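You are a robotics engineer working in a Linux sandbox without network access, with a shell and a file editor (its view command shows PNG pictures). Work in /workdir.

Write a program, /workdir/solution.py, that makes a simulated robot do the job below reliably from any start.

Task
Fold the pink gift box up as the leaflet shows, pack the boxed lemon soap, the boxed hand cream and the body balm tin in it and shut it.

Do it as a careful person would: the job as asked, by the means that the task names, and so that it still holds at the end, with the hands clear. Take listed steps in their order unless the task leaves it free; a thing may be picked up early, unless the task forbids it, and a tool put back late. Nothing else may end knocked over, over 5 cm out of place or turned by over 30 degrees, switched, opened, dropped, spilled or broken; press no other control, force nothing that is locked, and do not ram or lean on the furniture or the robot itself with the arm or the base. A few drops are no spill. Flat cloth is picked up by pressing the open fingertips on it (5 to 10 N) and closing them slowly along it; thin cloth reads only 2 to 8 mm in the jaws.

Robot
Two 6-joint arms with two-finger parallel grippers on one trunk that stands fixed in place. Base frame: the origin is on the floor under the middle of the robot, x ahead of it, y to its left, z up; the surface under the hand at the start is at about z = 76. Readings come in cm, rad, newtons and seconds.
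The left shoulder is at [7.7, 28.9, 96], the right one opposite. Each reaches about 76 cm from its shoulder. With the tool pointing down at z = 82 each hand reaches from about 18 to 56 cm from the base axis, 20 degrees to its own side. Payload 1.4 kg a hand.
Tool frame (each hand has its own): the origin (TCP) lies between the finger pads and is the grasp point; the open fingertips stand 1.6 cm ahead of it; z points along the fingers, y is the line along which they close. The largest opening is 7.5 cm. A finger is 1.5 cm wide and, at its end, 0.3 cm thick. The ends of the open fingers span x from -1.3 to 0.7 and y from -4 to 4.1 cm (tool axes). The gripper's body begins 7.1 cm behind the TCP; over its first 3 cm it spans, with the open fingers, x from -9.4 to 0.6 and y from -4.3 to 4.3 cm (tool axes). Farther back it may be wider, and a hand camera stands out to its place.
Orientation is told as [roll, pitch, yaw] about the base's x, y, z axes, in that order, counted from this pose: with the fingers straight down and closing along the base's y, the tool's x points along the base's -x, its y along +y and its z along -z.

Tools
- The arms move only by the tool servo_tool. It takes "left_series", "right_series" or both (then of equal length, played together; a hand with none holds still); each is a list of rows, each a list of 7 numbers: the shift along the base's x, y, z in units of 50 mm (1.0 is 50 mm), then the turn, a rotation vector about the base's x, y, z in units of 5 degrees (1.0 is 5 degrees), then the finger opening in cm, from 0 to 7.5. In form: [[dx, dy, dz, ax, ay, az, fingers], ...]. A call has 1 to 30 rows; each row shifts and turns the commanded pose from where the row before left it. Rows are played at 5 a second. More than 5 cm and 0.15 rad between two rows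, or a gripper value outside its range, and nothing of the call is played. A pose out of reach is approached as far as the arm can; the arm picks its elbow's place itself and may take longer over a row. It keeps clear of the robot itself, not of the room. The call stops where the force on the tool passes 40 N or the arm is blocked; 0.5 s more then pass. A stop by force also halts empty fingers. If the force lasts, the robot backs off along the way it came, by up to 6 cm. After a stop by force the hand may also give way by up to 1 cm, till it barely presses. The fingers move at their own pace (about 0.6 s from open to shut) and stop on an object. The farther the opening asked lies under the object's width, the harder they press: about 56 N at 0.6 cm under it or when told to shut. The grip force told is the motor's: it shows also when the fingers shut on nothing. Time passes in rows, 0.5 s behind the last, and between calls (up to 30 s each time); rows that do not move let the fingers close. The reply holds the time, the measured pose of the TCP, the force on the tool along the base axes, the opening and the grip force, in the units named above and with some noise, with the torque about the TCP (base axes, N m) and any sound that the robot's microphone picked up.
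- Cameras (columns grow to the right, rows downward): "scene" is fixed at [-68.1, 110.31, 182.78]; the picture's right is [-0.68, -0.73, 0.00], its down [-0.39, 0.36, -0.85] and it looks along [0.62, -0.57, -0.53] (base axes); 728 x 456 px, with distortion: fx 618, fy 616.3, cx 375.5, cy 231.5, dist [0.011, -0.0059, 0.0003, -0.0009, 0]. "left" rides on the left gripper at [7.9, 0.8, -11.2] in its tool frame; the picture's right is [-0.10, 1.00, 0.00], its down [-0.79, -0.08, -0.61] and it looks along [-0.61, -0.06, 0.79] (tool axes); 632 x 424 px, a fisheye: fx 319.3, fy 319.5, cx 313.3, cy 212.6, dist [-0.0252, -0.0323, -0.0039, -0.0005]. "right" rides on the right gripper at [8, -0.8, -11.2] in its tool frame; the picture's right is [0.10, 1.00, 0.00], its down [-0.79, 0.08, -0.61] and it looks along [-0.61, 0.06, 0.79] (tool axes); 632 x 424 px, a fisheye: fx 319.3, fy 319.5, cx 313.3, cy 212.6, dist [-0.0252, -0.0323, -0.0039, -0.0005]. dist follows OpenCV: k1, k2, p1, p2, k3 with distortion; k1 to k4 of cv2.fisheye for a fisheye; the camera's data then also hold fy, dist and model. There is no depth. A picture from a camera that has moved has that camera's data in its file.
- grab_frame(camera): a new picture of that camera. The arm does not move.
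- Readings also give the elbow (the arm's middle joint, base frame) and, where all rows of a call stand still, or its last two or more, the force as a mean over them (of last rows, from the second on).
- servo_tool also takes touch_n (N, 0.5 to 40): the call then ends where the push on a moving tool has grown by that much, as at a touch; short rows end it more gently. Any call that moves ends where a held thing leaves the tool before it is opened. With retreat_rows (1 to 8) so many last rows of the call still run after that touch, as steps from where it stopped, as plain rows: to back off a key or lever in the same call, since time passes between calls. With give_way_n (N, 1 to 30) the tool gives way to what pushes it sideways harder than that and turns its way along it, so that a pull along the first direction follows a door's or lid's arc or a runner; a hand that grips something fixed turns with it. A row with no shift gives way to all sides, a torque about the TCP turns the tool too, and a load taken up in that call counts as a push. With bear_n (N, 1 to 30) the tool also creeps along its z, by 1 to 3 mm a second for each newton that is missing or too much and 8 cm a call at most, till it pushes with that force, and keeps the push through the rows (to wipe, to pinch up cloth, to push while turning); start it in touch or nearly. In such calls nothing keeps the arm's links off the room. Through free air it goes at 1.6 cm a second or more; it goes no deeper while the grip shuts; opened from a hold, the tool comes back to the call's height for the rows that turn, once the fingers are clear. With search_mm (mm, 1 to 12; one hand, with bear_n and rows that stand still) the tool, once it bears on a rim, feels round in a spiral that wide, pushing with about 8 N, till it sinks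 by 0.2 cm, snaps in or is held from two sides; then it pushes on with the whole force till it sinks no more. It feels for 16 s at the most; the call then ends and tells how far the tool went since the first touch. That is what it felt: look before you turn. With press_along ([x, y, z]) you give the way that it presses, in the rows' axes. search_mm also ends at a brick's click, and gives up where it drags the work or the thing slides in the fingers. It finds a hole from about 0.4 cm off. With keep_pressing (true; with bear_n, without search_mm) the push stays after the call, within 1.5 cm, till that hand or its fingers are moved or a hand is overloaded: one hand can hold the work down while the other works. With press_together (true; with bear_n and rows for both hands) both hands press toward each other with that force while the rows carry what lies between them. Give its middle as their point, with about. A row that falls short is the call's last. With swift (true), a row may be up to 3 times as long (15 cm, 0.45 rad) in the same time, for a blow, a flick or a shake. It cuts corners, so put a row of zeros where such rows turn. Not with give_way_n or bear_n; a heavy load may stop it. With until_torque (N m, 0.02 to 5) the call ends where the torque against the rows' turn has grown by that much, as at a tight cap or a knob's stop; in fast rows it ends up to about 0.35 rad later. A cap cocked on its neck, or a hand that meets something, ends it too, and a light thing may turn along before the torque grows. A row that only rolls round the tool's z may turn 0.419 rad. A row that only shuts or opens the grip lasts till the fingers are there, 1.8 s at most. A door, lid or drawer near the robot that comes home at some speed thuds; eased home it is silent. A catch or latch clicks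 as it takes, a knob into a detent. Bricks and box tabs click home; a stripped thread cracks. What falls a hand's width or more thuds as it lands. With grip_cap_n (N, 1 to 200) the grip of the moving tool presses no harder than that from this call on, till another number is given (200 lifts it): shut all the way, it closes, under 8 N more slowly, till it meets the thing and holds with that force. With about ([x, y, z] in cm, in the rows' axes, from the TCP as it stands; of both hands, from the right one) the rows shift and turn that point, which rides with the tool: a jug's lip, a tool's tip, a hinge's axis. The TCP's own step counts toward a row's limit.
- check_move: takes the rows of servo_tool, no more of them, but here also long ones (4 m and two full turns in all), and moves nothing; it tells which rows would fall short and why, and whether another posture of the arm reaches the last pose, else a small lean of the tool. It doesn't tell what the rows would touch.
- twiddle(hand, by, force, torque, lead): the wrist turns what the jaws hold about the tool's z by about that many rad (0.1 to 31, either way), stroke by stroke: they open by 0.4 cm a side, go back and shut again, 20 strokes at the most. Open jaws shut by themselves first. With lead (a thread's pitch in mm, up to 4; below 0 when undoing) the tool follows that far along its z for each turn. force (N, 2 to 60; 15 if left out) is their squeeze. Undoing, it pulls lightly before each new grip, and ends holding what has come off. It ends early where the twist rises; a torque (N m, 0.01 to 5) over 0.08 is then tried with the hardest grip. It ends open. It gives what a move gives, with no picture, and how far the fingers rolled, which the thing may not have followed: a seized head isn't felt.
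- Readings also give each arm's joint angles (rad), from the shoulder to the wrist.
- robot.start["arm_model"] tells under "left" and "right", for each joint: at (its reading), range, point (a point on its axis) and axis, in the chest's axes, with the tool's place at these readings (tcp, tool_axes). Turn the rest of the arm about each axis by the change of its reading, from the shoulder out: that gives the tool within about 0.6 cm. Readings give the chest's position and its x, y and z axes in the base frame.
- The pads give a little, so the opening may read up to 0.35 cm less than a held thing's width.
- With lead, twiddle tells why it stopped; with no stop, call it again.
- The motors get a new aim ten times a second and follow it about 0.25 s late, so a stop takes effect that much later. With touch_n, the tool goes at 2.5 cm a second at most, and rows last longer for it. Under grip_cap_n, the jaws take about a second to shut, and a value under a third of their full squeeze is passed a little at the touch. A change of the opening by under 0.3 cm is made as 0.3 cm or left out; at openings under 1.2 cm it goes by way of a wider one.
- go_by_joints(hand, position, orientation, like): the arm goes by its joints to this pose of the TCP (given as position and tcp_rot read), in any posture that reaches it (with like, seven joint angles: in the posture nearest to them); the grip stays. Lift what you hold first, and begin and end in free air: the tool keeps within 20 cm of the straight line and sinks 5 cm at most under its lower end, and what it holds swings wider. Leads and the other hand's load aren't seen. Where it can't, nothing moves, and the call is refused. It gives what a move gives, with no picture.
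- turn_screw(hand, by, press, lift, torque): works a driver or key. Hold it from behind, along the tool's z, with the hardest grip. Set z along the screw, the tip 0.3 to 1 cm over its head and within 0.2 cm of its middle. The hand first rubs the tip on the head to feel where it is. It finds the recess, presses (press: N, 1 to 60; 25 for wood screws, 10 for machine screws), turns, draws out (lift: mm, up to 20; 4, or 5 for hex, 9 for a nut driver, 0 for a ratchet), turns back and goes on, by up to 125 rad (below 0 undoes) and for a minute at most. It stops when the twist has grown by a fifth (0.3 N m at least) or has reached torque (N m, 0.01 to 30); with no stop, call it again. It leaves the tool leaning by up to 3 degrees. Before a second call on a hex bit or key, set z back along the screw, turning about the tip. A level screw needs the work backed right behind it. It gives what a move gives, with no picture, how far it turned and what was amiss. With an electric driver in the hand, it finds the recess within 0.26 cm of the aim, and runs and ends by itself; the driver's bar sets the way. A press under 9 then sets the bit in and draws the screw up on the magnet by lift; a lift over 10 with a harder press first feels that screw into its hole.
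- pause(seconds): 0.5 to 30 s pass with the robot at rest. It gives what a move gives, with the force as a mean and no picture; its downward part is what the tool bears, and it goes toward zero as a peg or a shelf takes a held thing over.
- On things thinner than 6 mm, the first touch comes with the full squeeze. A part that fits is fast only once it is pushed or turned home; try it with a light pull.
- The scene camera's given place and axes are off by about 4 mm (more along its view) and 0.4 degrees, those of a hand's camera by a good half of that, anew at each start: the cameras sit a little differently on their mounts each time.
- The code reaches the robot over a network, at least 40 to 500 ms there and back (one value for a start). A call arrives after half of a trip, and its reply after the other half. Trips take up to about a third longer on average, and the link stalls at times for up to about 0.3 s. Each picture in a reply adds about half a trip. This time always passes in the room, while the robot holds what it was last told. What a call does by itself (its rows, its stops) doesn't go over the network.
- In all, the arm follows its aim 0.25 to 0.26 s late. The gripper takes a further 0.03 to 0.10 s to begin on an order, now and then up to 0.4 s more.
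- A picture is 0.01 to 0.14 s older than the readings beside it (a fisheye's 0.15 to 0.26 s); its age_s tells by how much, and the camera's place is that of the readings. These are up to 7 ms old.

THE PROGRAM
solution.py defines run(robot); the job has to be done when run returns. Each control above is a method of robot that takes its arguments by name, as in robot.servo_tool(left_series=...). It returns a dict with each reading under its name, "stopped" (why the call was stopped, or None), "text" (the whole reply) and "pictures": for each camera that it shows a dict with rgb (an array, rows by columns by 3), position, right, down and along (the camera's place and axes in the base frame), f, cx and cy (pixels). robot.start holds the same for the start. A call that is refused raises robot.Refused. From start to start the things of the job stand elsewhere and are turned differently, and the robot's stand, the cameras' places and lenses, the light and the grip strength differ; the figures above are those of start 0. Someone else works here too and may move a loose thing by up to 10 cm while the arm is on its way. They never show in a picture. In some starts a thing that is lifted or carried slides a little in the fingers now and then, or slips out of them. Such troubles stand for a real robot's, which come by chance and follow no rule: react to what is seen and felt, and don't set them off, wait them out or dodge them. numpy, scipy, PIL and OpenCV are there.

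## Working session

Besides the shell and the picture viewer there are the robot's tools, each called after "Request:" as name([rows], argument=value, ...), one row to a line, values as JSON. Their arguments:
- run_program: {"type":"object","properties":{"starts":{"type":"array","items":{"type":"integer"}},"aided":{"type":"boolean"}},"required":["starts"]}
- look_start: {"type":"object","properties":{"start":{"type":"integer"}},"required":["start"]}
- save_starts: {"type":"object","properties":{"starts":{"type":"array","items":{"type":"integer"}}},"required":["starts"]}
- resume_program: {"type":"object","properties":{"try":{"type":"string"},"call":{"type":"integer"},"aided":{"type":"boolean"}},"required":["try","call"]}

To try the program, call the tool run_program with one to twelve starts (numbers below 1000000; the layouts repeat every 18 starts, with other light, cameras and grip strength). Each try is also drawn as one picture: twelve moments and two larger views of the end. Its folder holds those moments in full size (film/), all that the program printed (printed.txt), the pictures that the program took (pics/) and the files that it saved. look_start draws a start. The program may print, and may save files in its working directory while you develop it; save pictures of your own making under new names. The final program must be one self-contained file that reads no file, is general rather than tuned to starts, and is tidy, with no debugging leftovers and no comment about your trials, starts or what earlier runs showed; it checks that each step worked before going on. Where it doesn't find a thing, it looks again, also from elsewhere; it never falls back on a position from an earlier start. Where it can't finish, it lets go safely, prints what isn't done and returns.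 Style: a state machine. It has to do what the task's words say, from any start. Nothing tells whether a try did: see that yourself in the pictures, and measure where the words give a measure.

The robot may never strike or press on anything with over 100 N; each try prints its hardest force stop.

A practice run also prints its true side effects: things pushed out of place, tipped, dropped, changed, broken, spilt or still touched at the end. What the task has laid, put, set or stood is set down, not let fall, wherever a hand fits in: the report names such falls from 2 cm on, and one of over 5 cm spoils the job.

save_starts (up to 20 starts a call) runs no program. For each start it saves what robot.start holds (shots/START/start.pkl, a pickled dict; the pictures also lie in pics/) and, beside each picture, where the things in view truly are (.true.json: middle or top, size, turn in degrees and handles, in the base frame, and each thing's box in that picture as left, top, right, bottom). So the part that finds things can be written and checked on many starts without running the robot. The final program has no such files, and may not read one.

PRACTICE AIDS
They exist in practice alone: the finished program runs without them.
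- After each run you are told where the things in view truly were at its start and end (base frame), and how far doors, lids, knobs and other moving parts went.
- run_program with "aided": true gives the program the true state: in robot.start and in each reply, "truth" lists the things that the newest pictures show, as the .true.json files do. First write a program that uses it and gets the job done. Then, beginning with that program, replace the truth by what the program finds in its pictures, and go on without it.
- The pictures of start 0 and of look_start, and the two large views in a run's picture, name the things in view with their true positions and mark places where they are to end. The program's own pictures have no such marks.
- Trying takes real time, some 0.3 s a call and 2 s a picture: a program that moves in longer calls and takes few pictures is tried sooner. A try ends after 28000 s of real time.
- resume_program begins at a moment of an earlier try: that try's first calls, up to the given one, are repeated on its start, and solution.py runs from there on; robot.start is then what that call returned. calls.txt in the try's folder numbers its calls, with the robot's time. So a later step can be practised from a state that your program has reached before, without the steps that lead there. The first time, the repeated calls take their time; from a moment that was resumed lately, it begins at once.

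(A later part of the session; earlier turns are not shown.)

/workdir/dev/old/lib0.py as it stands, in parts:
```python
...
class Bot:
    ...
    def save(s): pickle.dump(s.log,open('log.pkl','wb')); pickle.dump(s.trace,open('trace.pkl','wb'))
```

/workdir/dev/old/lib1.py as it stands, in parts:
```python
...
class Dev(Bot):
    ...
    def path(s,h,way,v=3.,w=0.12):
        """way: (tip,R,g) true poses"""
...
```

View /workdir/runs/098_start1080/film.png

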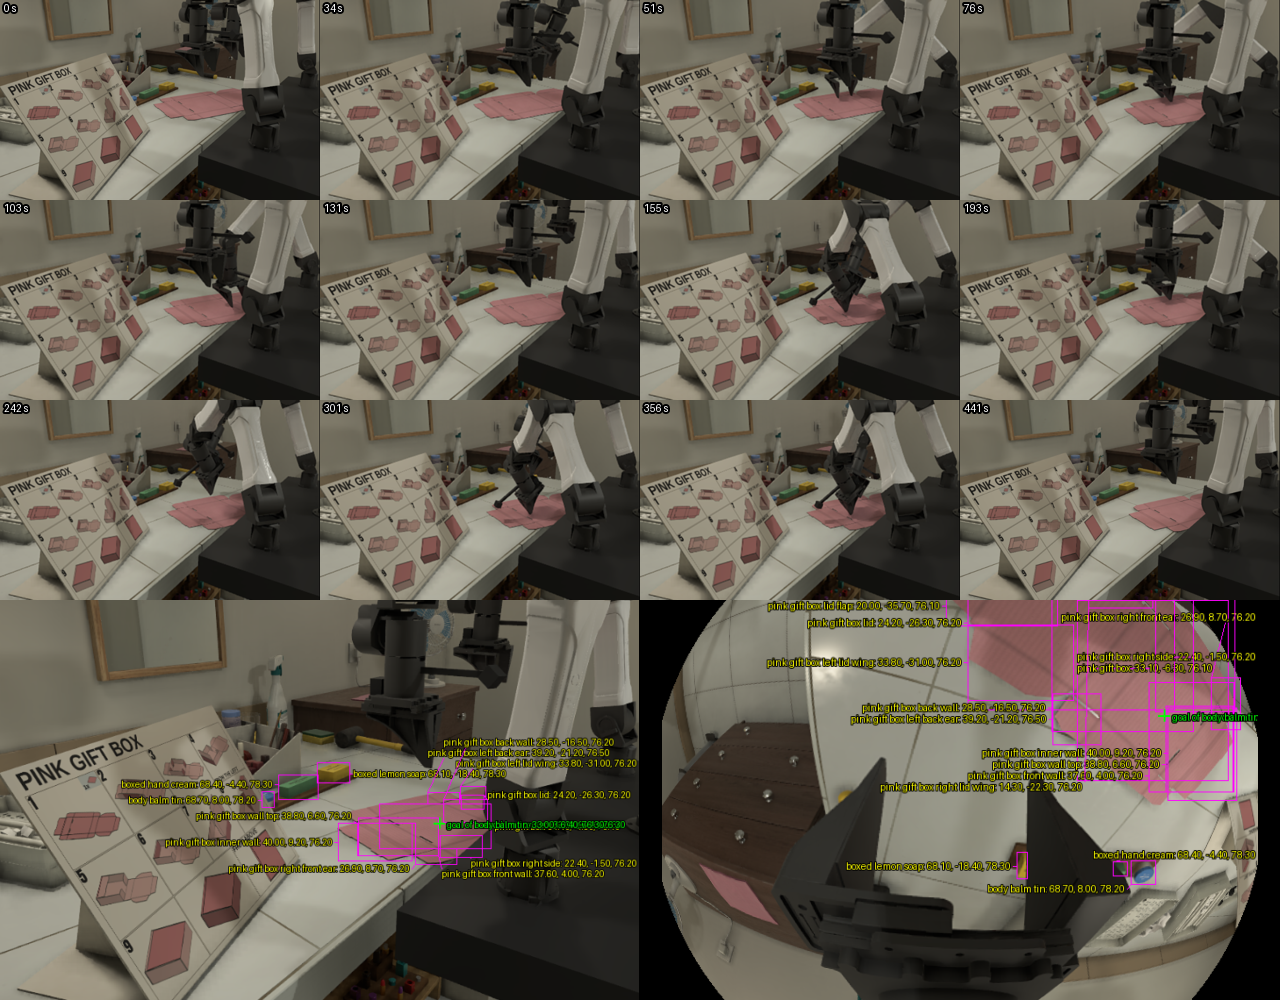

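```bash
cd /workdir; cat > dev/sheet.py <<'EOF'
import sys, glob, os
from PIL import Image, ImageDraw
run=sys.argv[1]; starts=sys.argv[2:]
W,H=316,212
cols=2
sheet=Image.new('RGB',(W*3*cols,H*((len(starts)+cols-1)//cols)))
for i,s in enumerate(starts):
    pics=sorted(glob.glob(f'/workdir/runs/{run}_start{s}/pics/*.png'))
    film=sorted(glob.glob(f'/workdir/runs/{run}_start{s}/film/*.png'))
    for j,p in enumerate([pics[-4],pics[-3],pics[-1]]):
        im=Image.open(p).convert('RGB').resize((W,H))
        ImageDraw.Draw(im).text((3,3),s+' '+os.path.basename(p),fill='yellow')
        sheet.paste(im,(((i%cols)*3+j)*W,(i//cols)*H))
sheet.save('/tmp/a.png')
EOF
python3 dev/sheet.py 098 1081 1082 1083 1084 1085 1086 1087 1088 1089 1090 1091
```

```text
(no output)
```

View /tmp/a.png

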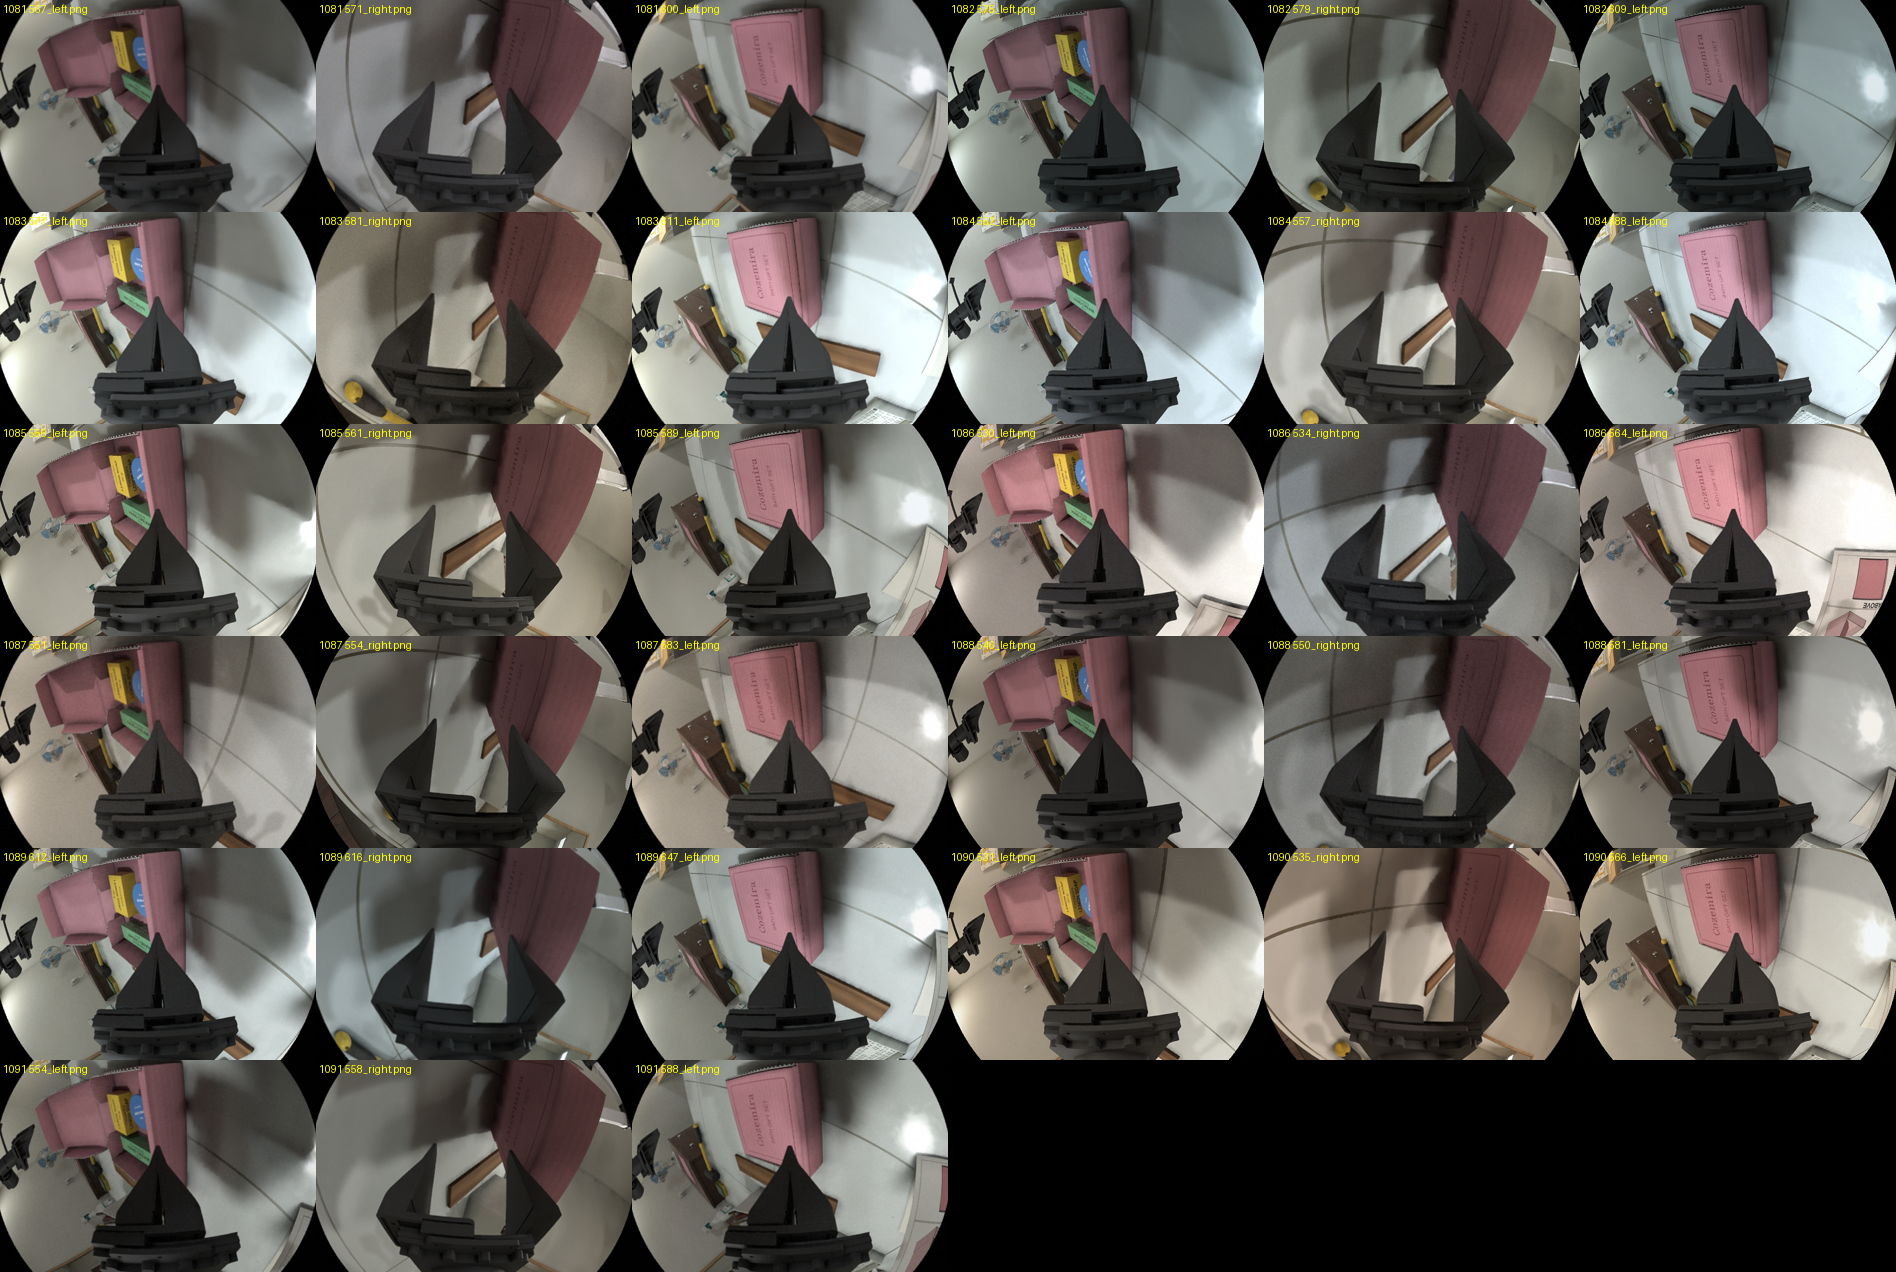

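```bash
cd /workdir; sed -n 1,175p src/e_fold.py; cat dev/e44.py; cat dev/build.sh
```

```text
# ---------------------------------------------------------------- holding and moving the box

def finger_toward(R, toward, opening):
    """The inner face of that finger of a hand which lies toward some direction."""
    return np.sign(R[:, 1] @ toward) * opening / 2 * V


def pinch(arm, what):
    arm.grip(SHUT)
    if not arm.holds_card():
        raise Setback(f'the fingers missed the {what}')


def hold_down(arm, u, v, force, R=None):
    """Pin the box to the table with the shut fingertips."""
    if arm.hold != (u, v):
        R = hand(-90 * SIDE[arm.name], 0, -35 * SIDE[arm.name]) if R is None else R
        if arm.bot.other(arm).hold != 'side':
            arm.bot.other(arm).park()
        arm.rise(9.5 if arm.hold else 0)
        arm.hover(vec(u, v, 10), R, opening=SHUT)
        arm.move(Goal(vec(u, v, 2.5), R), speed=2.5)
        arm.move(Goal(vec(u, v, .5), R), Goal(vec(u, v, .3), R, -force * UP), speed=.6)
        arm.hold = u, v


def drag_blank(bot, name, u, travel):
    """Slide the flat blank under two pressed fingertips, which slip on it for part of their way."""
    arm, R, travel = bot.arm(name), hand(0, 5), travel @ bot.box.axes
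    start = vec(u, -5 - .3 * travel[1], .27)
    bot.other(arm).park()
    arm.hover(start + 6 * UP, R, opening=7.)
    arm.follow(Goal(start + UP, R), speed=2, repeats=1)
    arm.move(Goal(start, R, -10 * UP), speed=.5)
    force = 4.5 * unit(travel) - 10 * UP
    arm.move(Goal(start, R, force), Goal(start + travel, R, force), speed=1)
    arm.move(Goal(arm.where(), R), Goal(start + travel + 6 * UP, R), speed=2)
    bot.belief.state[:2] += .6 * (bot.box.axes @ travel)[:2]
    bot.belief.loosen(.5 + .2 * norm(travel), 5)
    arm.glance()


def take_side(arm, su, grasp):
    arm.bot.other(arm).park()
    arm.rise(9.5 if arm.hold else 0)
    arm.hover(grasp.at + 6 * UP, grasp.R, opening=4.5)
    arm.follow(grasp, speed=2, tolerance=.3, repeats=2)
    pinch(arm, side_name(su))
    arm.hold, arm.grasp = 'side', grasp


def shift_box(arm, grasp, pose, tilt=0.):
    """Take the box, held by a side, to a pose."""
    belief, goal = arm.bot.belief, Goal(tilted(tilt, grasp.at), rx(-rad(tilt)) @ grasp.R)
    arm.move(goal)
    belief.state[POSE] = pose
    belief.expect('base', tilt, 2 if tilt else .2)
    arm.move(goal)
    arm.follow(goal, speed=1.5, repeats=1)
    belief.loosen(.7, 3)


def release_side(arm):
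    at, R = arm.pose()
    arm.move(Goal(at, R))
    arm.grip(4.)
    arm.rise(9.5)
    arm.bot.belief.loosen(.5, 2)
    arm.glance()


def side_arm(bot, su):
    return bot.right if su == FAR else bot.left


def carry_box(bot, name, su, pose):
    arm = bot.arm(name)
    grasp = Goal(vec(SIDE_CREASE * su, 2 * SIDE[name], 3.4), hand(-90 * SIDE[name]))
    take_side(arm, su, grasp)
    shift_box(arm, grasp, pose)
    release_side(arm)


# ---------------------------------------------------------------- the sides and their ears

def loosen_far_side(bot):
    """Give the flat side a first bend: one finger presses behind its crease, the other lifts its edge."""
    arm, name, spot = bot.right, side_name(FAR), vec(SIDE_CREASE + SIDE_HEIGHT - 7.07, -3.5, 0)

    def heel(opening):
        return finger_toward(hand(90), -U, opening + .54)

    bot.left.park()
    arm.hover(spot + 6 * UP, hand(90, -2), heel(OPEN), OPEN)
    arm.follow(Goal(spot + 1.2 * UP, hand(90, -2)), pad=heel(OPEN), speed=2)
    arm.move(Goal(spot + .27 * UP, hand(90, -2), -6 * UP, .15 * V), pad=heel(OPEN), speed=.4)
    spot = arm.where(heel(OPEN))
    arm.move(Goal(spot, hand(90, -2), -22 * UP, .35 * V), pad=heel(OPEN))
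    arm.grip(SHUT, 14, rows=6)
    for angle in (8, 14, 18):
        if arm.width > 5.5:
            pad = heel(arm.width)
            arm.move(Goal(vec(*arm.where(pad)[:2], spot[2]), hand(90, angle), -22 * UP, -.3 * V), pad=pad, spin=.03)
            bot.wait(angle / 6)
    arm.move(Goal(spot + .3 * UP, arm.pose()[1]), Goal(spot + 6 * UP, hand(90, 12)), pad=heel(OPEN), opening=OPEN, speed=2, cap=FULL_GRIP)
    bot.belief.loosen(.4, 1.5)
    bot.belief.expect(name, max(8, bot.box[name] + 3), 5)
    arm.glance()


def loosen_near_side(bot, most=45):
    """Pin the near side to the table and swing the base up from it by the far side, like the cover of a book."""
    left, right = bot.arms
    crease, grasp = vec(-SIDE_CREASE, 0, HALF_CARD), Goal(vec(SIDE_CREASE, -5, 3.4), hand(90, 0, 25))

    def swung(angle, force=0.):
        R = ry(-rad(angle))
        return Goal(crease + R @ (grasp.at - crease), R @ grasp.R, force * R[:, 2])

    take_side(right, FAR, grasp)
    hold_down(left, -10.6, 4, 15)
    right.move(*(swung(angle, 2) for angle in np.linspace(0, most, 5)[1:]))
    bot.wait(4)
    right.move(swung(.7 * most), swung(.4 * most))
    left.rise(9.5)
    right.move(swung(.2 * most), grasp)
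    bot.belief.expect(side_name(NEAR), .4 * most, 7)
    for name in ('back wall', 'lid', wing_name(NEAR)):
        bot.belief.expect(name, None, 3)
    release_side(right)
    left.inspect(side_name(NEAR), {side_name(NEAR): 3})


def hold_for_side(bot, su):
    if su == FAR:
        off_plate = np.clip(bot.box.state[2] - rad(8), 0, rad(14))
        hold_down(bot.left, -3, 5, 18, rz(-off_plate) @ hand(-90, 0, -35))
    else:
        hold_down(bot.right, 3, -5, 18)


def room_to_lean(bot):
    """From 0 to 1, as the box stands farther from the robot's own plate."""
    return ramp(bot.box.place[0], 35.5, 39)


def lift_side(bot, su):
    """Catch the raised edge of a side with one finger and swing it past upright."""
    arm, out = side_arm(bot, su), su * U
    s = SIDE[arm.name]
    R = hand(-90 * s, -10 if su == FAR else 3 + 7 * room_to_lean(bot), -30 * s)
    pad, crease = finger_toward(R, out, OPEN) + .3 * U, vec(SIDE_CREASE * su, 4 * s, 0)

    def beside(distance, height, force=ZERO):
        return Goal(crease + distance * out + height * UP, R, force)

    hold_for_side(bot, su)
    arm.hover(beside(6, 7).at, R, pad, OPEN)
    arm.follow(beside(6, .8), pad=pad, speed=2, repeats=1)
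    arm.move(beside(6, .1, -2 * UP), beside(SIDE_HEIGHT, .1, -5 * out - UP), pad=pad, speed=.5)
    lead = 0.
    for distance, height, lift in ((4.9, 1, 2.6), (4.5, 1.8, 2.4), (3.8, 2.6, 2), (2.9, 3.2, 1.3)):
        arm.move(beside(distance, height + lead, lift * UP - 4.5 * out), pad=pad, speed=.5)
        lead += .6 * (height - arm.where(pad)[2])
    arm.follow(beside(1, 3.5), beside(0, 3.5), beside(-.8, 3.5), pad=pad)
    arm.move(beside(2, 3.5), beside(5, 5), beside(5, 9), pad=pad)
    bot.belief.expect(side_name(su), 48, 8)
    bot.belief.loosen(.3, 1, 0)
    arm.inspect(side_name(su), {side_name(su): 10}, {side_name(su): 25})


def crease_side(bot, su, extra=0.):
    """Press a side far inward for a while, so that it springs back to upright."""
WATCH = ['far side']
def main(job):
    job.state = job.survey()
    _w = Bot.wait
    def wait(self, s):
        _w(self, s); print('   wait', round(s, 1), self.right.width, self.right.force.round(), self.robot.T['far side']['now'])
    Bot.wait = wait
    while job.tries['loosening the', 'far side'] < 1: job.raise_sides()
#!/bin/bash
# build.sh [STOP=STATE] [RUN_startN:CALL ...] [files.py ...] : solution = src + shim + files
cd /workdir/dev; B=""; S=""; F=""
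for a in "$@"; do case $a in STOP=*) S="STOP = '${a#STOP=}'";; *:*) B="$B b'$(base64 -w0 ../runs/${a%:*}/m${a#*:}.pkl)',";; *) F="$F $a";; esac; done
cat ../src/*.py shim.py $F > ../solution.py; echo "$S" >> ../solution.py; [ -n "$B" ] && echo "BLOB = [$B]" >> ../solution.py; python3 -m py_compile ../solution.py && echo built
```

```bash
cd /workdir; cat dev/shim.py; cat dev/e46.py; cat dev/brief.sh; cat runs/098_start1080/printed.txt
```

```text
# ================================================================ DEV SHIM
import pickle, base64, sys, time
np.set_printoptions(precision=2, suppress=True, linewidth=200)
NM = lambda n: {'lid flap': 'flap'}.get(n, n).replace('right', 'near').replace('left', 'far').replace('lid wing', 'wing')
AB = lambda n: ''.join({'near': 'N', 'far': 'F'}.get(w, w[0]) for w in n.split())
class Tap:
    def __init__(s, r, n=0, T=None):
        s._r = r; s.n = n; s.start = r.start; s.T = T or {}; s.Refused = r.Refused; s.log = []; s.t = 0; s.note(r.start); s.fresh = set()
    def note(s, r):
        s.t = r.get('time', s.t); s.fresh = set()
        for t in r.get('truth') or []:
            k = NM(t['name'][14:]) if t['name'].startswith('pink') else t['name']; s.T[k] = t; s.fresh.add(k)
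        f = [norm(r.get(h + '_contact_force', [0])) for h in HANDS]
        if max(f) > 32: print('  FORCE', s.n, np.round(f))
        if r.get('stopped'): print('  TEXT', s.n, r['stopped'][:75], [r[h + '_grip_width'] for h in HANDS], np.round(f))
        for l in r.get('text', '').split('\n'):
            if l.startswith('stopped'): continue
            if any(k in l for k in ('heard', 'out of reach', 'leant', 'stopped in', 'left the', 'slip')) and s.n: print('  TEXT', s.n, l[:150])
    def __getattr__(s, k):
        def call(**kw):
            s.n += 1; r = getattr(s._r, k)(**kw)
            if k != 'check_move': s.note(r)
            return r
        return call
def true_pose(tap):
    t = tap.T.get('')
    if t is None: return None
    p = np.r_[t['centre'][:2], wrap(rad(t['yaw'] - 180))]
    p[:2] -= (rz(p[2]) @ tilted(t['tilt'], ZERO))[:2]
    return p
def angles(tap):
    return ' '.join(f"{AB(n)}{tap.T[n]['now']:.0f}" + '?' * (n not in tap.fresh) for n in BLANK.names[1:] if n in tap.T and abs(tap.T[n]['now']) >= 1)
def errors(bot):
    tap = bot.robot; p = true_pose(tap)
    if p is None: return str((bot.belief.state[:3] * [1, 1, 57.3]).round(1)) + ' ' + ' '.join(f'{AB(n)}{bot.box[n]:.0f}' for n in BLANK.names[1:] if abs(bot.box[n]) > 2)
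    return 'e' + str(((bot.belief.state[:3] - p) * [1, 1, 57.3]).round(1)) + '?' * ('' not in tap.fresh) + ' ' + ' '.join(f"{AB(n)}{bot.box[n]:.0f}/{tap.T[n]['now']:.0f}" for n in BLANK.names[1:] if n in tap.fresh and abs(bot.box[n] - tap.T[n]['now']) > 3)
def tell(arm, tag, pad=ZERO):
    bot = arm.bot; at, R = arm.pose(pad); p = true_pose(bot.robot)
    print(' ', tag, arm.name[0], at.round(1), 'F', (bot.box.axes.T @ arm.force).round().astype(int), 'g%.1f' % arm.width, angles(bot.robot), '' if p is None else (p * [1, 1, 57.3]).round(1))
def plain(o):
    if isinstance(o, Belief): return ('B', o.__dict__)
    return o
class Pick(pickle.Pickler):
    def persistent_id(s, o): return ('S', o.name) if isinstance(o, State) else ('G', GOODS.index(o)) if isinstance(o, Good) else ('P', tuple(o)) if isinstance(o, Goal) else None
class Unpick(pickle.Unpickler):
    def persistent_load(s, p): return State[p[1]] if p[0] == 'S' else Goal(*p[1]) if p[0] == 'P' else GOODS[p[1]]
import io
def dumps(o): b = io.BytesIO(); Pick(b).dump(o); return b.getvalue()
def loads(b): return Unpick(io.BytesIO(b)).load()
def dump(job):
    bot = job.bot; skip = ('robot', 'bot', 'belief', 'left', 'right', 'arms', 'states')
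    f = lambda o: {k: v for k, v in o.__dict__.items() if k not in skip}
    return dumps(dict(job=f(job), bot=f(bot), belief=f(bot.belief), arms=[f(a) for a in bot.arms], n=bot.robot.n, T=bot.robot.T, t=bot.robot.t))
def undump(data, robot):
    d = loads(data); job = Job.__new__(Job); bot = job.bot = Bot.__new__(Bot); bot.belief = Belief()
    bot.left, bot.right = bot.arms = Arm.__new__(Arm), Arm.__new__(Arm); bot.robot = robot and Tap(robot, d['n'], d['T'])
    for o, v in zip((job, bot, bot.belief, *bot.arms), (d['job'], d['bot'], d['belief'], *d['arms'])): o.__dict__.update(v)
    for a in bot.arms: a.bot = bot
    job.__dict__.setdefault('moves', 0); [a.__dict__.setdefault('grasp', TRAY_GRASP) for a in bot.arms]
    return job
JOB = [None]
def mark(name):
    tap = JOB[0].bot.robot; open(f'm{tap.n}.pkl', 'wb').write(dump(JOB[0])); p = true_pose(tap)
    print(f'## {name} @{tap.n} t{tap.t:.0f}', angles(tap), '' if p is None else (p * [1, 1, 57.3]).round(1), [a.width for a in JOB[0].bot.arms] * (name == 'RECOVER'))
_look, _view = Bot.look, Bot.view
def view(self, camera, picture=None):
    v = _view(self, camera, picture); v.call = 0 if picture else self.robot.n; return v
def look(self, view, *guesses, **kw):
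    before = dump(JOB[0]); fit = _look(self, view, *guesses, **kw)
    self.robot.log.append(dict(call=view.call, camera=view.camera, state=before, guesses=guesses, fresh=self.robot.fresh, pic={k: v for k, v in view.picture.items() if k != 'rgb'}))
    print(f'  look@{view.call} {view.camera[0]} {fit.found[0]:.0f}/{fit.expected[0]:.0f} s{fit.surprise:.0f}' + ' BAD' * (not fit.sound), errors(self)); return fit
Bot.look, Bot.view = look, view
_shows = Fit.shows
def shows(self, name):
    i = BLANK.names.index(name); T = JOB[0].bot.robot.T; r = _shows(self, name)
    print(f"  ? {AB(name)} {self.found[i]:.0f}/{self.expected[i]:.0f} sd{self.belief.spread(name):.1f} {self.belief.box[name]:.0f}/{T[name]['now'] if name in T else np.nan:.0f}" + ' UNSEEN' * (not r)); return r
Fit.shows = shows
BLOB = None
MOCK = False
STOP = None
class Halt(BaseException): pass
def traced(f):
    @functools.wraps(f)
    def g(first, *a, **k):
        bot = getattr(first, 'bot', first)
        if isinstance(bot, Rehearsal): return f(first, *a, **k)
        print(f'> {f.__name__}', *[x.name if hasattr(x, 'name') else np.round(x * [1, 1, 57.3] if f.__name__ in ('carry_box', 'hold_tray') else x, 1) if isinstance(x, np.ndarray) else x for x in a if not isinstance(x, Grasp)], f'@{bot.robot.n} t{bot.robot.t:.0f}')
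        r = f(first, *a, **k); p = true_pose(bot.robot); print('  =', angles(bot.robot), '' if p is None else (p * [1, 1, 57.3]).round(1)); return r
    return g
for _n in 'drag_blank carry_box loosen_far_side loosen_near_side lift_side crease_side turn_ear loosen_front prefold_front roll_front click_front level_wall_top hold_tray raise_lid fold_wing fold_flap shut_lid lid_stays_shut pack_good draw_nearer slide_free'.split():
    if _n in globals(): globals()[_n] = traced(globals()[_n])
def staged(name):
    f = getattr(Job, name)
    def g(self):
        if self.state.name == STOP: mark(STOP); raise Halt
        if getattr(self, 'marked', None) != self.state: self.marked = self.state; mark(self.state.name)
        else: open(f'm{self.bot.robot.n}.pkl', 'wb').write(dump(self))
        return f(self)
    setattr(Job, name, g)
for _n in 'survey raise_sides turn_ears fold_front raise_back turn_wings turn_flap pack shut recover'.split(): staged(_n)
_note = Job.note_good
def note_good(self, good, pose):
    t = [v for k, v in self.bot.robot.T.items() if good.name in k]
    print('  good', good.name, None if pose is None else np.r_[pose[:3], deg(pose[3:])].round(1), *([t[0]['centre'], t[0]['yaw'], t[0]['tilt']] if t else [])); return _note(self, good, pose)
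Job.note_good = note_good
_leaf = find_leaflet
def find_leaflet(views):
    r = _leaf(views); print('  leaflet', None if r is None else (r[-11, :2].round(1), r[0, :2].round(1))); return r
def run(robot):
    if BLOB:
        key = lambda d: abs(loads(d).get('t', 0) - robot.start.get('time', 0))
        job = undump(min(map(base64.b64decode, BLOB), key=key), robot)
    else: job = Job(Tap(robot))
    JOB[0] = job; t0 = time.time(); so = sys.stdout
    if not MOCK: sys.stdout = open('log.txt', 'w', buffering=1)
    try: (globals().get('main') or Job.run)(job)
    except Halt: pass
    except Exception:
        if MOCK: raise
        import traceback; traceback.print_exc(file=sys.stdout); print(traceback.format_exc()[-300:], file=so)
    finally:
        pickle.dump(job.bot.robot.log, open('looks.pkl', 'wb')); open('end.pkl', 'wb').write(dump(job)); print('END', job.state.name, 'calls', job.bot.robot.n, 'sim %.0f real %.0f' % (job.bot.robot.t, time.time() - t0), angles(job.bot.robot)); sys.stdout = so
_play = Bot.play
WATCH = ['near side', 'near front ear', 'near back ear', 'back wall', 'far side']
def play(self, ways, **o):
    try: _play(self, ways, **o)
    finally:
        T = self.robot.T; s = f'  {self.robot.n}'
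        for arm in self.arms:
            if arm in ways:
                at, R = arm.pose(); tip = forward(arm.name, arm.order + arm.error(arm.joints, NO_GIVE), arm.errors[SHIFT])[0]
                s += f" | {arm.name[0]} {at.round(1)} lead {(self.box.local(tip) - at).round(1)} F {(self.box.axes.T @ arm.force).round().astype(int)} g{arm.width:.1f} gap {arm.gap(arm.links(), 0, self.other(arm).balls()):.1f} {arm.gap(arm.links(), 0, self.fixtures()):.1f}"
        print(s, ' '.join(f"{AB(n)}{T[n]['now']:.0f}" + '?' * (n not in self.robot.fresh) for n in WATCH))
Bot.play = play
_wait = Bot.wait
def wait(self, s):
    _wait(self, s); T = self.robot.T; print('  wait', self.left.where().round(1), ' '.join(f"{AB(n)}{T[n]['now']:.0f}" + '?' * (n not in self.robot.fresh) for n in WATCH))
Bot.wait = wait
def main(job):
    job.bot.robot.start['pictures'] = {h: job.bot.robot._r.grab_frame(camera=h)['pictures'][h] for h in HANDS}
    job.raise_sides()
#!/bin/bash
# one line per start: ops, plus troubles
for d in /workdir/runs/$(printf %03d $1)_start${2:-*}; do echo "== ${d##*/}"; grep -E "^> |^## RECOVER|Setback|Stopped|While|FORCE|UNSEEN|TEXT|^END|Error" $d/log.txt | grep -v "heard: click" | sed -E 's/^> ([a-z_]+).* (@[0-9]+) t[0-9]+$/\1\2/' | awk '/^[a-z_]+@/{printf "%s ",$0;next}{print "\n   " substr($0,1,170)}' | sed 's/loosen/lo/g;s/_side/S/g;s/turn_ear/ear/g;s/carry_box/carry/g;s/drag_blank/drag/g;s/_front/F/g;s/pack_good/pack/g;s/fold_//g;s/level_wall_top/level/;s/hold_tray/hold/g' | grep -v '^$'; done
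Stopped: loosening the far side was tried 6 times. Not done: the sides are up; the ears are turned in; the front wall is rolled over the ears and locked; the back wall is up; the wings of the lid are turned in; the flap of the lid is turned in; the goods are packed; the lid is shut.
```

```bash
cd /workdir; cat src/d_robot.py
```

```text
# ---------------------------------------------------------------- the robot

OPEN, SHUT, FULL_GRIP = 7.5, 0., 200.
PLATE_RIM = grid([PLATE[1, 0]], range(-42, 43), np.linspace(*PLATE[:, 2], 5))
TRUNK = np.array([(x, y, z, .8) for x, z in ((16.4, 80), (16.4, 82.5), (16.4, 85), (13, 85), (9, 85))
                  for y in range(-42, 43, 2)] + [(-4.5, 0, z, 3) for z in range(86, 140, 3)])
JOINT_TRAVEL = vec(35, 35, 30, 22, 20, 8)
NO_GIVE, MOST_GIVE = np.zeros(6), rad([5, 7, 6, 13, 13, 13])
PARKING = (((24, 21, 96), 0, 0, 0), ((32, 38, 97), 0, 0, 0), ((36, 46, 97), -40, 20, -10), ((22, 30, 99), 0, 0, 0))
OVERVIEWS = ((0, 2, 17, 0, 0), (0, 6, 14, -70, -15), (-6, 10, 22, 0, 0))


class Goal(NamedTuple):
    """A pose of the hand in the box's axes, the load that it is to exert there, and its opening."""
    at: np.ndarray
    R: np.ndarray
    force: np.ndarray = ZERO
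    torque: np.ndarray = ZERO
    opening: float = None


class Arm:
    """One arm. Its joints are soft: the order leads the joints by the give that makes a force."""

    def __init__(self, bot, name):
        self.bot, self.name = bot, name
        start = bot.robot.start
        self.take(start)
        self.order, self.give, self.anchor = self.joints, NO_GIVE, self.joints
        self.opening, self.cap, self.least_margin = OPEN, FULL_GRIP, 0.
        self.hold, self.grasp, self.load = None, None, np.zeros((0, 3))
        (tip, R, *_), (position, axes) = forward(name, self.joints), camera_pose(start['pictures'][name])
        self.seat = R.T @ (position - tip), R.T @ axes

    def take(self, reply):
        R = Rotation.from_euler('xyz', reply[self.name + '_tcp_rot']).as_matrix() @ DOWN
        self.joints = inverse(self.name, reply[self.name + '_position'] + R @ TIP, R)[0]
        self.width, self.force = reply[self.name + '_grip_width'], np.array(reply[self.name + '_contact_force'])

    @property
    def errors(self):
        return self.bot.belief.state[PART[self.name]]

    def frame(self, links):
        return forward(self.name, links, self.errors[SHIFT])

    def reach(self, tip, R):
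        return inverse(self.name, tip - self.errors[SHIFT], R)

    def balls(self):
        return arm_balls(self.frame(self.links()), self.opening)

    def error(self, q, give, errors=None):
        """How far the links stand from the motors' readings."""
        e = self.errors if errors is None else errors
        return e[OFFSET] + e[PLAY] + e[FLEX] * (gravity_torque(self.name, q) - STIFFNESS * give)

    def links(self):
        return self.joints + self.error(self.joints, self.order - self.joints)

    def aimed_links(self):
        return self.order - self.give + self.error(self.order - self.give, self.give)

    def order_for(self, links, give):
        order = links - self.error(links - self.error(links, give), give) + give
        return np.clip(order, LIMITS[:, 0] + .02, LIMITS[:, 1] - .02)

    def order_toward(self, tip, R, give, opening, before):
        """The order for a pose, or for the nearest one that the arm reaches and that keeps it off its own plate."""
        for _ in range(3):
            links, margin = self.reach(tip, R)
            if margin < .03:
                links, misfit = nearest(self.name, tip - self.errors[SHIFT], R, before)
                if misfit > 2.5:
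                    raise Setback(f'a place is out of the {self.name} arm\'s reach')
            order = self.order_for(links, give)
            lacking = self.bot.caution - .2 - self.plate_gap(order, opening)
            if lacking <= 0:
                break
            tip = tip + (lacking + .1) * U
        return order

    def pose(self, pad=ZERO):
        """Where a spot of the hand is, and the hand's axes, in the box's axes."""
        box, (tip, R, *_) = self.bot.box, self.frame(self.links())
        return box.local(tip + R @ pad), box.axes.T @ R

    def where(self, pad=ZERO):
        return self.pose(pad)[0]

    def solve(self, at, R, pad=ZERO, box=None):
        """Link angles and their margin for a pose in the box's axes."""
        box = box or self.bot.box
        return self.reach(box.world(at - R @ pad), box.axes @ R)

    def way(self, goals, pad=ZERO, speed=1.5, spin=.1, give=None, opening=None):
        """Rows of (order, give, opening) that take a spot of the hand straight from goal to goal."""
        box, rows, order = self.bot.box, [], self.order
        tip, R, *_ = self.frame(self.aimed_links())
        at, R, held = box.local(tip + R @ pad), box.axes.T @ R, self.give
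        opening = self.opening if opening is None else opening
        for goal in goals:
            _, _, places, axes = self.frame(self.solve(goal.at, goal.R, pad, box)[0])
            load = np.cross(axes, box.world(goal.at) - places) / 100 @ box.axes @ goal.force + axes @ box.axes @ goal.torque
            wanted = load / STIFFNESS if give is None else give
            swing, wide = rotvec(goal.R @ R.T), opening if goal.opening is None else goal.opening
            count = int(max(norm(goal.at - at) / speed, norm(swing) / spin + norm(wanted - held) / .04)) + 1
            for t in np.arange(1, count + 1) / count:
                axes, part, gape = turn(t * swing) @ R, held + t * (wanted - held), opening + t * (wide - opening)
                order = self.order_toward(box.world(at + t * (goal.at - at) - axes @ pad), box.axes @ axes, part, gape, order)
                rows.append((order, part, gape))
            at, R, held, opening = goal.at, goal.R, wanted, wide
        return rows

    def move(self, *goals, cap=None, **manner):
        self.bot.play({self: self.way(goals, **manner)}, **self.limit(cap))

    def present_give(self):
        give = self.order - self.joints
        return give / max(1, np.abs(give / MOST_GIVE).max())

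    def follow(self, *goals, pad=ZERO, speed=.7, tolerance=.2, repeats=3):
        """Go from goal to goal, each time making up for what the hand fell short by."""
        for i, goal in enumerate(goals + goals[-1:] * repeats):
            if i >= len(goals) and norm(self.where(pad) - goal.at) < tolerance:
                break
            self.move(goal, pad=pad, speed=speed, give=self.present_give())

    def limit(self, cap):
        """Options that cap the fingers' force; a cap stays until it is changed."""
        options, self.cap = {} if cap in (None, self.cap) else {'grip_cap_n': cap}, cap or self.cap
        return options

    def grip(self, opening, cap=FULL_GRIP, rows=4):
        self.bot.play({self: [(self.order, self.give, opening)] * rows}, **self.limit(cap))

    def holds_card(self):
        return .1 < self.width < .6

    def carries(self):
        """Whether the fingers are meant to be shut hard on something."""
        return len(self.load) > 0 or self.opening == SHUT and self.cap == FULL_GRIP

    def rise(self, height, opening=None):
        (at, R), other = self.pose(), self.bot.other(self)
        if self.hold and not other.hold and self.gap(self.solve(vec(*at[:2], height), R)[0], OPEN, other.balls()) < 3:
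            other.park()
        self.hold = None
        if at[2] < height:
            self.move(Goal(vec(*at[:2], height), R, opening=opening), speed=2.5)

    def fade(self, q):
        self.bot.belief.fade(self.name, min(.97, np.exp(-norm(q - self.anchor) / 1.2)))
        self.anchor = q

    def gap(self, q, opening, things):
        """The least gap between the arm and these balls."""
        frame, middles, radii = self.frame(q), things[:, :3], things[:, 3]
        tip, R, *_ = frame
        near = norm(middles - tip, axis=1) < 32
        close = (middles[near] - tip) @ R
        return min((hand_distance(close, opening) - radii[near]).min(initial=9),
                   (cdist(self.load, close) - radii[near]).min(initial=9),
                   *((segment_distance(middles, a, b) - radii).min() - radius for a, b, radius in limbs(frame)[1:]))

    def plate_gap(self, order, opening):
        """The gap that the robot reckons between its own plate and the hand, which it takes to be where it is ordered."""
        tip, R, *_ = forward(self.name, order)
        return hand_distance((PLATE_RIM[norm(PLATE_RIM - tip, axis=1) < 22] - tip) @ R, opening).min(initial=9)

    def room(self, q, opening, things):
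        """The least gap between the arm and these balls, the table and its own shoulder."""
        tip, R, P, _ = self.frame(q)
        corners = hand_corners(opening) @ R.T + tip
        return min(self.gap(q, opening, things), corners[:, 2].min() - TABLE,
                   segment_distance(corners, P[0] - 12 * UP, P[1]).min() - 6,
                   segment_distance(corners, P[1], P[2]).min() - 4)

    def route(self, start, end, opening, floor):
        """Postures from start to end between which the arm keeps clear of everything."""
        things, chance = self.bot.obstacles(self), np.random.default_rng(0)
        ends = [(q, self.room(q, opening, things)) for q in (start, end)]

        def free(a, b):
            for q in chance.permutation(np.linspace(a, b, int(np.abs(b - a) @ JOINT_TRAVEL / 2) + 2)):
                needed = min(2, *(gap - .3 + .1 * np.abs(q - at) @ JOINT_TRAVEL for at, gap in ends))
                if self.room(q, opening, things) < needed or self.frame(q)[0][2] < TABLE + floor:
                    return False
            return True

        for attempt in range(2000):
            count = 0 if attempt == 0 else 1 + attempt % 2 * (attempt > 60)
            detour = [np.clip(start + t * (end - start) + chance.normal(0, min(.1 + attempt * .003, .6), 6),
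                              LIMITS[:, 0] + .15, LIMITS[:, 1] - .15) for t in np.sort(chance.random(count))]
            postures = [start, *detour, end]
            if all(free(a, b) for a, b in zip(postures, postures[1:])):
                return postures
        raise Setback(f'the {self.name} arm finds no free way')

    def fly_to(self, links, opening=None, floor=0.):
        """Go through free air to a posture, with the fingertips at least so far above the table."""
        opening, self.hold = self.opening if opening is None else opening, None
        self.fade(links)
        postures = self.route(self.aimed_links(), links, max(opening, self.width), floor)
        rows = []
        for a, b in zip(postures, postures[1:]):
            count = int(max(np.abs(b - a) @ JOINT_TRAVEL / 4, np.abs(b - a).max() / .14)) + 1
            rows += [(self.order_for(q, NO_GIVE), NO_GIVE, opening) for q in np.linspace(a, b, count + 1)[1:]]
        self.bot.play({self: rows})

    def fly(self, at, R, pad=ZERO, opening=None, floor=0.):
        opening, box = self.opening if opening is None else opening, self.bot.box
        order = self.order_toward(box.world(at - R @ pad), box.axes @ R, NO_GIVE, opening, self.solve(at, R, pad)[0])
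        self.fly_to(order + self.error(order, NO_GIVE), opening, floor)

    def park(self):
        """Go out of the way of the box and of the other arm."""
        s, things = SIDE[self.name], self.bot.obstacles(self)
        places = [self.reach(vec(x, s * y, z), hand(s * yaw, lean_u, s * lean_v))[0]
                  for (x, y, z), yaw, lean_u, lean_v in PARKING[self.name == RIGHT:]]
        best = max(places, key=lambda q: min(self.room(q, OPEN, things), 3.5))
        if np.abs(best - self.links()).max() > .15:
            self.rise(9.5 if self.hold else 2)
            self.fly_to(best)

    def glance(self, *guesses):
        return self.bot.look(self.bot.view(self.name), *guesses)

    def flies_to_look(self, tip, R, opening):
        """Fly to a pose in the base frame if there is room for that, and tell whether there was."""
        links, margin = self.reach(vec(*tip), R)
        if margin < .08 or self.room(links, opening, self.bot.obstacles(self)) < 1.5:
            return False
        self.fly_to(links, opening)
        return True

    def overview(self, u, v, z, yaw, lean):
        s = SIDE[self.name]
        x, y, z = self.bot.box.world(vec(u, s * v, z))
        return (np.clip(x, 27, 42), y, z), hand(s * yaw, 0, s * lean)

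    def viewpoints(self, name):
        """Postures in which the hand's camera should show the angle of a panel, the best first."""
        bot, box, index, rated = self.bot, self.bot.box, crease_index(name), []
        view = View(self.name, bot.robot.start['pictures'][self.name], bot.gains[self.name], bot.other(self).balls())
        view.position, view.axes = self.camera_at(self.joints, NO_GIVE, self.errors)
        view.blank_out(*self.frame(self.joints + self.error(self.joints, NO_GIVE))[:2], SHUT)
        things, middle = bot.obstacles(self), box.middle(name)
        for angles, spot in itertools.product(grid(range(-90, 91, 45), (0, 25), (-30, 0, 30)), ((2, 0, 9), (6, 0, 13))):
            links, margin = self.reach(middle - hand(*angles) @ spot, hand(*angles))
            if margin > .15 and self.room(links, OPEN, things) > 3:
                view.position, view.axes = self.camera_at(self.order_for(links, NO_GIVE), NO_GIVE, self.errors)
                edges = Edges(view, box)
                slopes = np.abs((edges.motion[:, index] * view.slope(edges.point, edges.normal)).sum(1))
                worth = np.minimum(slopes, 40) @ np.where(edges.lined, .6, 1) * ramp(len(slopes), 25, 80)
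                rated.append((worth / (1 + np.abs(links - self.joints) @ JOINT_TRAVEL / 120), links))
        return [links for worth, links in sorted(rated, key=lambda pair: -pair[0]) if worth > 50]

    def looks_at(self, name, guesses):
        """Look at a panel from the best places until it shows, and tell whether it did."""
        for links in self.viewpoints(name)[:9:3]:
            self.fly_to(links, SHUT)
            if self.bot.look(self.bot.view(self.name), *guesses, about=name).shows(name):
                return True
        return False

    def inspect(self, name, *guesses, from_here=True):
        """Measure the angle of a panel that has just been worked on, if need be from other places."""
        bot, free = self.bot, self.bot.other(self) if self.hold else self
        if not (from_here and bot.look(bot.view(self.name), *guesses, about=name).shows(name) or free.looks_at(name, guesses)):
            bot.doubted = name
            raise Setback(f'the {name} is not seen')

    def hover(self, at, R, pad=ZERO, opening=None):
        """Fly to where a piece of work begins, and make sure that the box is still in its place."""
        self.fly(at, R, pad, opening)
        before, fit = self.bot.box.place, self.glance()
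        if fit and (norm(self.bot.box.place - before) > 2.5 or fit.expected[0] > 50 and fit.share < .35):
            raise Setback('the box is not where it was')

    def camera_at(self, q, give, errors):
        tip, R, *_ = forward(self.name, q + self.error(q, give, errors), errors[SHIFT])
        return tip + R @ (self.seat[0] + errors[SEAT][:3]), R @ turn(errors[SEAT][3:]) @ self.seat[1]


class Bot:
    """Both arms, the cameras and what is believed about the box and the things around it."""

    def __init__(self, robot):
        self.robot, self.belief, self.heard = robot, Belief(), ''
        self.left, self.right = self.arms = Arm(self, LEFT), Arm(self, RIGHT)
        self.gains = {camera: white_balance(picture) for camera, picture in robot.start['pictures'].items()}
        self.things, self.caution, self.doubted = {}, .4, None

    @property
    def box(self):
        return self.belief.box

    def arm(self, name):
        return self.left if name == LEFT else self.right

    def other(self, arm):
        return self.arm(OTHER[arm.name])

    def fixtures(self):
        return np.vstack([TRUNK, *self.things.values()])

    def obstacles(self, arm):
        card = self.box.surface(rims=True)
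        return np.vstack([balls(card[card[:, 2] > TABLE + .6], .15), self.fixtures(), self.other(arm).balls()])

    def play(self, ways, **options):
        """Play each arm's rows, those of two arms stretched to the same length."""
        length, rows = max(map(len, ways.values())), {arm: [(arm.order, arm.give, arm.opening)] for arm in ways}
        for i in range(1, length + 1):
            targets = {arm: way[-(-i * len(way) // length) - 1] for arm, way in ways.items()}
            steps = [tool_step(arm.name, rows[arm][-1][0], target[0]) for arm, target in targets.items()]
            count = int(max(max(norm(shift) / 4.5, norm(swing) / .135) for shift, swing in steps)) + 1
            for arm, (order, give, opening) in targets.items():
                rows[arm] += [(q, give, opening) for q in np.linspace(rows[arm][-1][0], order, count + 1)[1:]]
        for i in range(0, max(map(len, rows.values())) - 1, 30):
            series = {arm.name + '_series': servo_rows(arm.name, own[i:i + 31]) for arm, own in rows.items()}
            reply = self.robot.servo_tool(**series, **options)
            loss = re.search(r'row (\d+) \((\w+) hand\): the held thing left', reply['stopped'] or '')
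            done = i + (int(loss[1]) if loss else 30)
            for arm, own in rows.items():
                arm.order, arm.give, arm.opening = own[:done + 1][-1]
            if loss and not self.arm(loss[2]).carries():
                rest = {arm: rows.get(arm, [])[done:] or [(arm.order, arm.give, arm.opening)] for arm in self.arms}
                self.take(reply)
                return self.play(rest)
            if self.take(reply):
                raise Setback(reply['stopped'] or 'an arm fell short of its place')

    def take(self, reply):
        """Take in a reply, and tell whether the robot has dropped an arm's order."""
        for arm in self.arms:
            arm.take(reply)
        self.heard += ' '.join(line for line in reply['text'].splitlines() if line.startswith('heard'))
        self.caution += .4 * ("would meet the robot's body" in reply['text'] and self.caution < 1.5)
        short = [arm for arm in self.arms if reply['stopped'] or f'{arm.name} hand out of reach' in reply['text']]
        for arm in short:
            arm.order, arm.give = arm.joints, NO_GIVE
        return bool(short)

    def wait(self, seconds):
        self.take(self.robot.pause(seconds=seconds))

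    def view(self, camera, picture=None):
        picture = picture or self.robot.grab_frame(camera=camera)['pictures'][camera]
        hiding = np.vstack([arm.balls() for arm in self.arms if arm.name != camera])
        if camera == SCENE:
            return View(camera, picture, self.gains[camera], hiding)
        arm, (position, axes) = self.arm(camera), camera_pose(picture)
        R = axes @ arm.seat[1].T
        q = inverse(camera, position - R @ arm.seat[0], R)[0]
        arm.fade(q)
        view = View(camera, picture, self.gains[camera], hiding, functools.partial(arm.camera_at, q, arm.order - q))
        view.place(self.belief.state)
        view.blank_out(*arm.frame(q + arm.error(q, arm.order - q))[:2], arm.width)
        return view

    def look(self, view, *guesses, about=None):
        """Update the belief from a view, trying it also with each guess at crease angles; about one panel, only if that shows."""
        priors = [copy.deepcopy(self.belief) for _ in range(1 + len(guesses))]
        for prior, guess in zip(priors[1:], guesses):
            for name, angle in guess.items():
                prior.expect(name, angle, 8)
        fit = max((Fit(view, prior) for prior in priors), key=lambda f: f.score)
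        if fit.share < .75:
            view.place(self.belief.state)
            pose = self.seek([view], self.belief.state[POSE], (12, 12, rad(24)))
            for prior in priors:
                prior.reset(POSE, pose, (2, 2, .1))
            moved = max((Fit(view, prior) for prior in priors), key=lambda f: f.score)
            fit = moved if moved.score > fit.score + 25 else fit
        if fit.shows(about) if about else fit.sound:
            self.belief = fit.belief
        view.place(self.belief.state)
        return fit

    def can(self, routine, pose, slack):
        """Whether the arms would have room for a routine with the box at some pose."""
        try:
            routine(Rehearsal(self, pose, slack))
        except Setback:
            return False
        return True

    def seek(self, views, around, spans):
        points = self.box.local(self.box.surface())
        return search(views, points, np.ones(len(points)), around, spans)[0]


class StandIn(Arm):
    """An arm in a rehearsal: it goes straight from goal to goal."""

    def __init__(self, bot, arm):
        self.__dict__.update(arm.__dict__, bot=bot, least_margin=.06 + .06 * bot.slack, hold=None)

    def way(self, goals, pad=ZERO, opening=None, **_):
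        return super().way(goals, pad, speed=99, spin=9, opening=opening)

    def order_toward(self, tip, R, give, opening, before):
        links, margin = self.reach(tip, R)
        if margin < self.least_margin:
            raise Setback(f'a place is out of the {self.name} arm\'s reach')
        return self.order_for(links, give)

    def follow(self, *goals, pad=ZERO, **_):
        self.move(*goals, pad=pad)

    def fly_to(self, links, opening=None, floor=0.):
        self.bot.play({self: [(self.order_for(links, NO_GIVE), NO_GIVE, self.opening if opening is None else opening)]})

    def rise(self, height, opening=None):
        self.hold = None

    def glance(self, *guesses):
        return None

    def inspect(self, name, *guesses, **_):
        pass

    def park(self):
        self.hold = None


class Rehearsal(Bot):
    """Goes through moves in thought, with the box at some pose, and raises Setback where room is short."""

    def __init__(self, bot, pose, slack):
        self.belief, self.slack, self.heard = copy.deepcopy(bot.belief), slack, ''
        self.belief.state[POSE] = pose
        self.left, self.right = self.arms = [StandIn(self, arm) for arm in bot.arms]
        self.things, self.fixed, self.caution = bot.things, bot.fixtures(), bot.caution

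    def play(self, ways, **options):
        for arm, way in ways.items():
            for arm.order, arm.give, arm.opening in way:
                arm.joints, arm.width = arm.order - arm.give, max(arm.opening, .2)
                other = self.other(arm)
                if (joint_margin(arm.order) < arm.least_margin - .035
                        or arm.plate_gap(arm.order, arm.opening) < self.slack + self.caution
                        or arm.gap(arm.links(), arm.opening, self.fixed) < self.slack
                        or other.hold and arm.gap(arm.links(), arm.opening, other.balls()) < self.slack + 1):
                    raise Setback(f'the {arm.name} arm has no room')

    def wait(self, seconds):
        pass


def tool_step(h, a, b):
    """The shift of the tool centre point and the turn of the hand between two postures."""
    (tip_a, R_a, *_), (tip_b, R_b, *_) = forward(h, a), forward(h, b)
    return tip_b - tip_a - (R_b - R_a) @ TIP, rotvec(R_b @ R_a.T)


def servo_rows(h, rows):
    """What servo_tool takes to lead a hand on from the first of these rows of (order, give, opening)."""
    steps = [(*tool_step(h, a[0], b[0]), b[2]) for a, b in zip(rows, rows[1:])]
    return [np.r_[shift / 5, deg(swing) / 5, opening].tolist() for shift, swing, opening in steps]
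```

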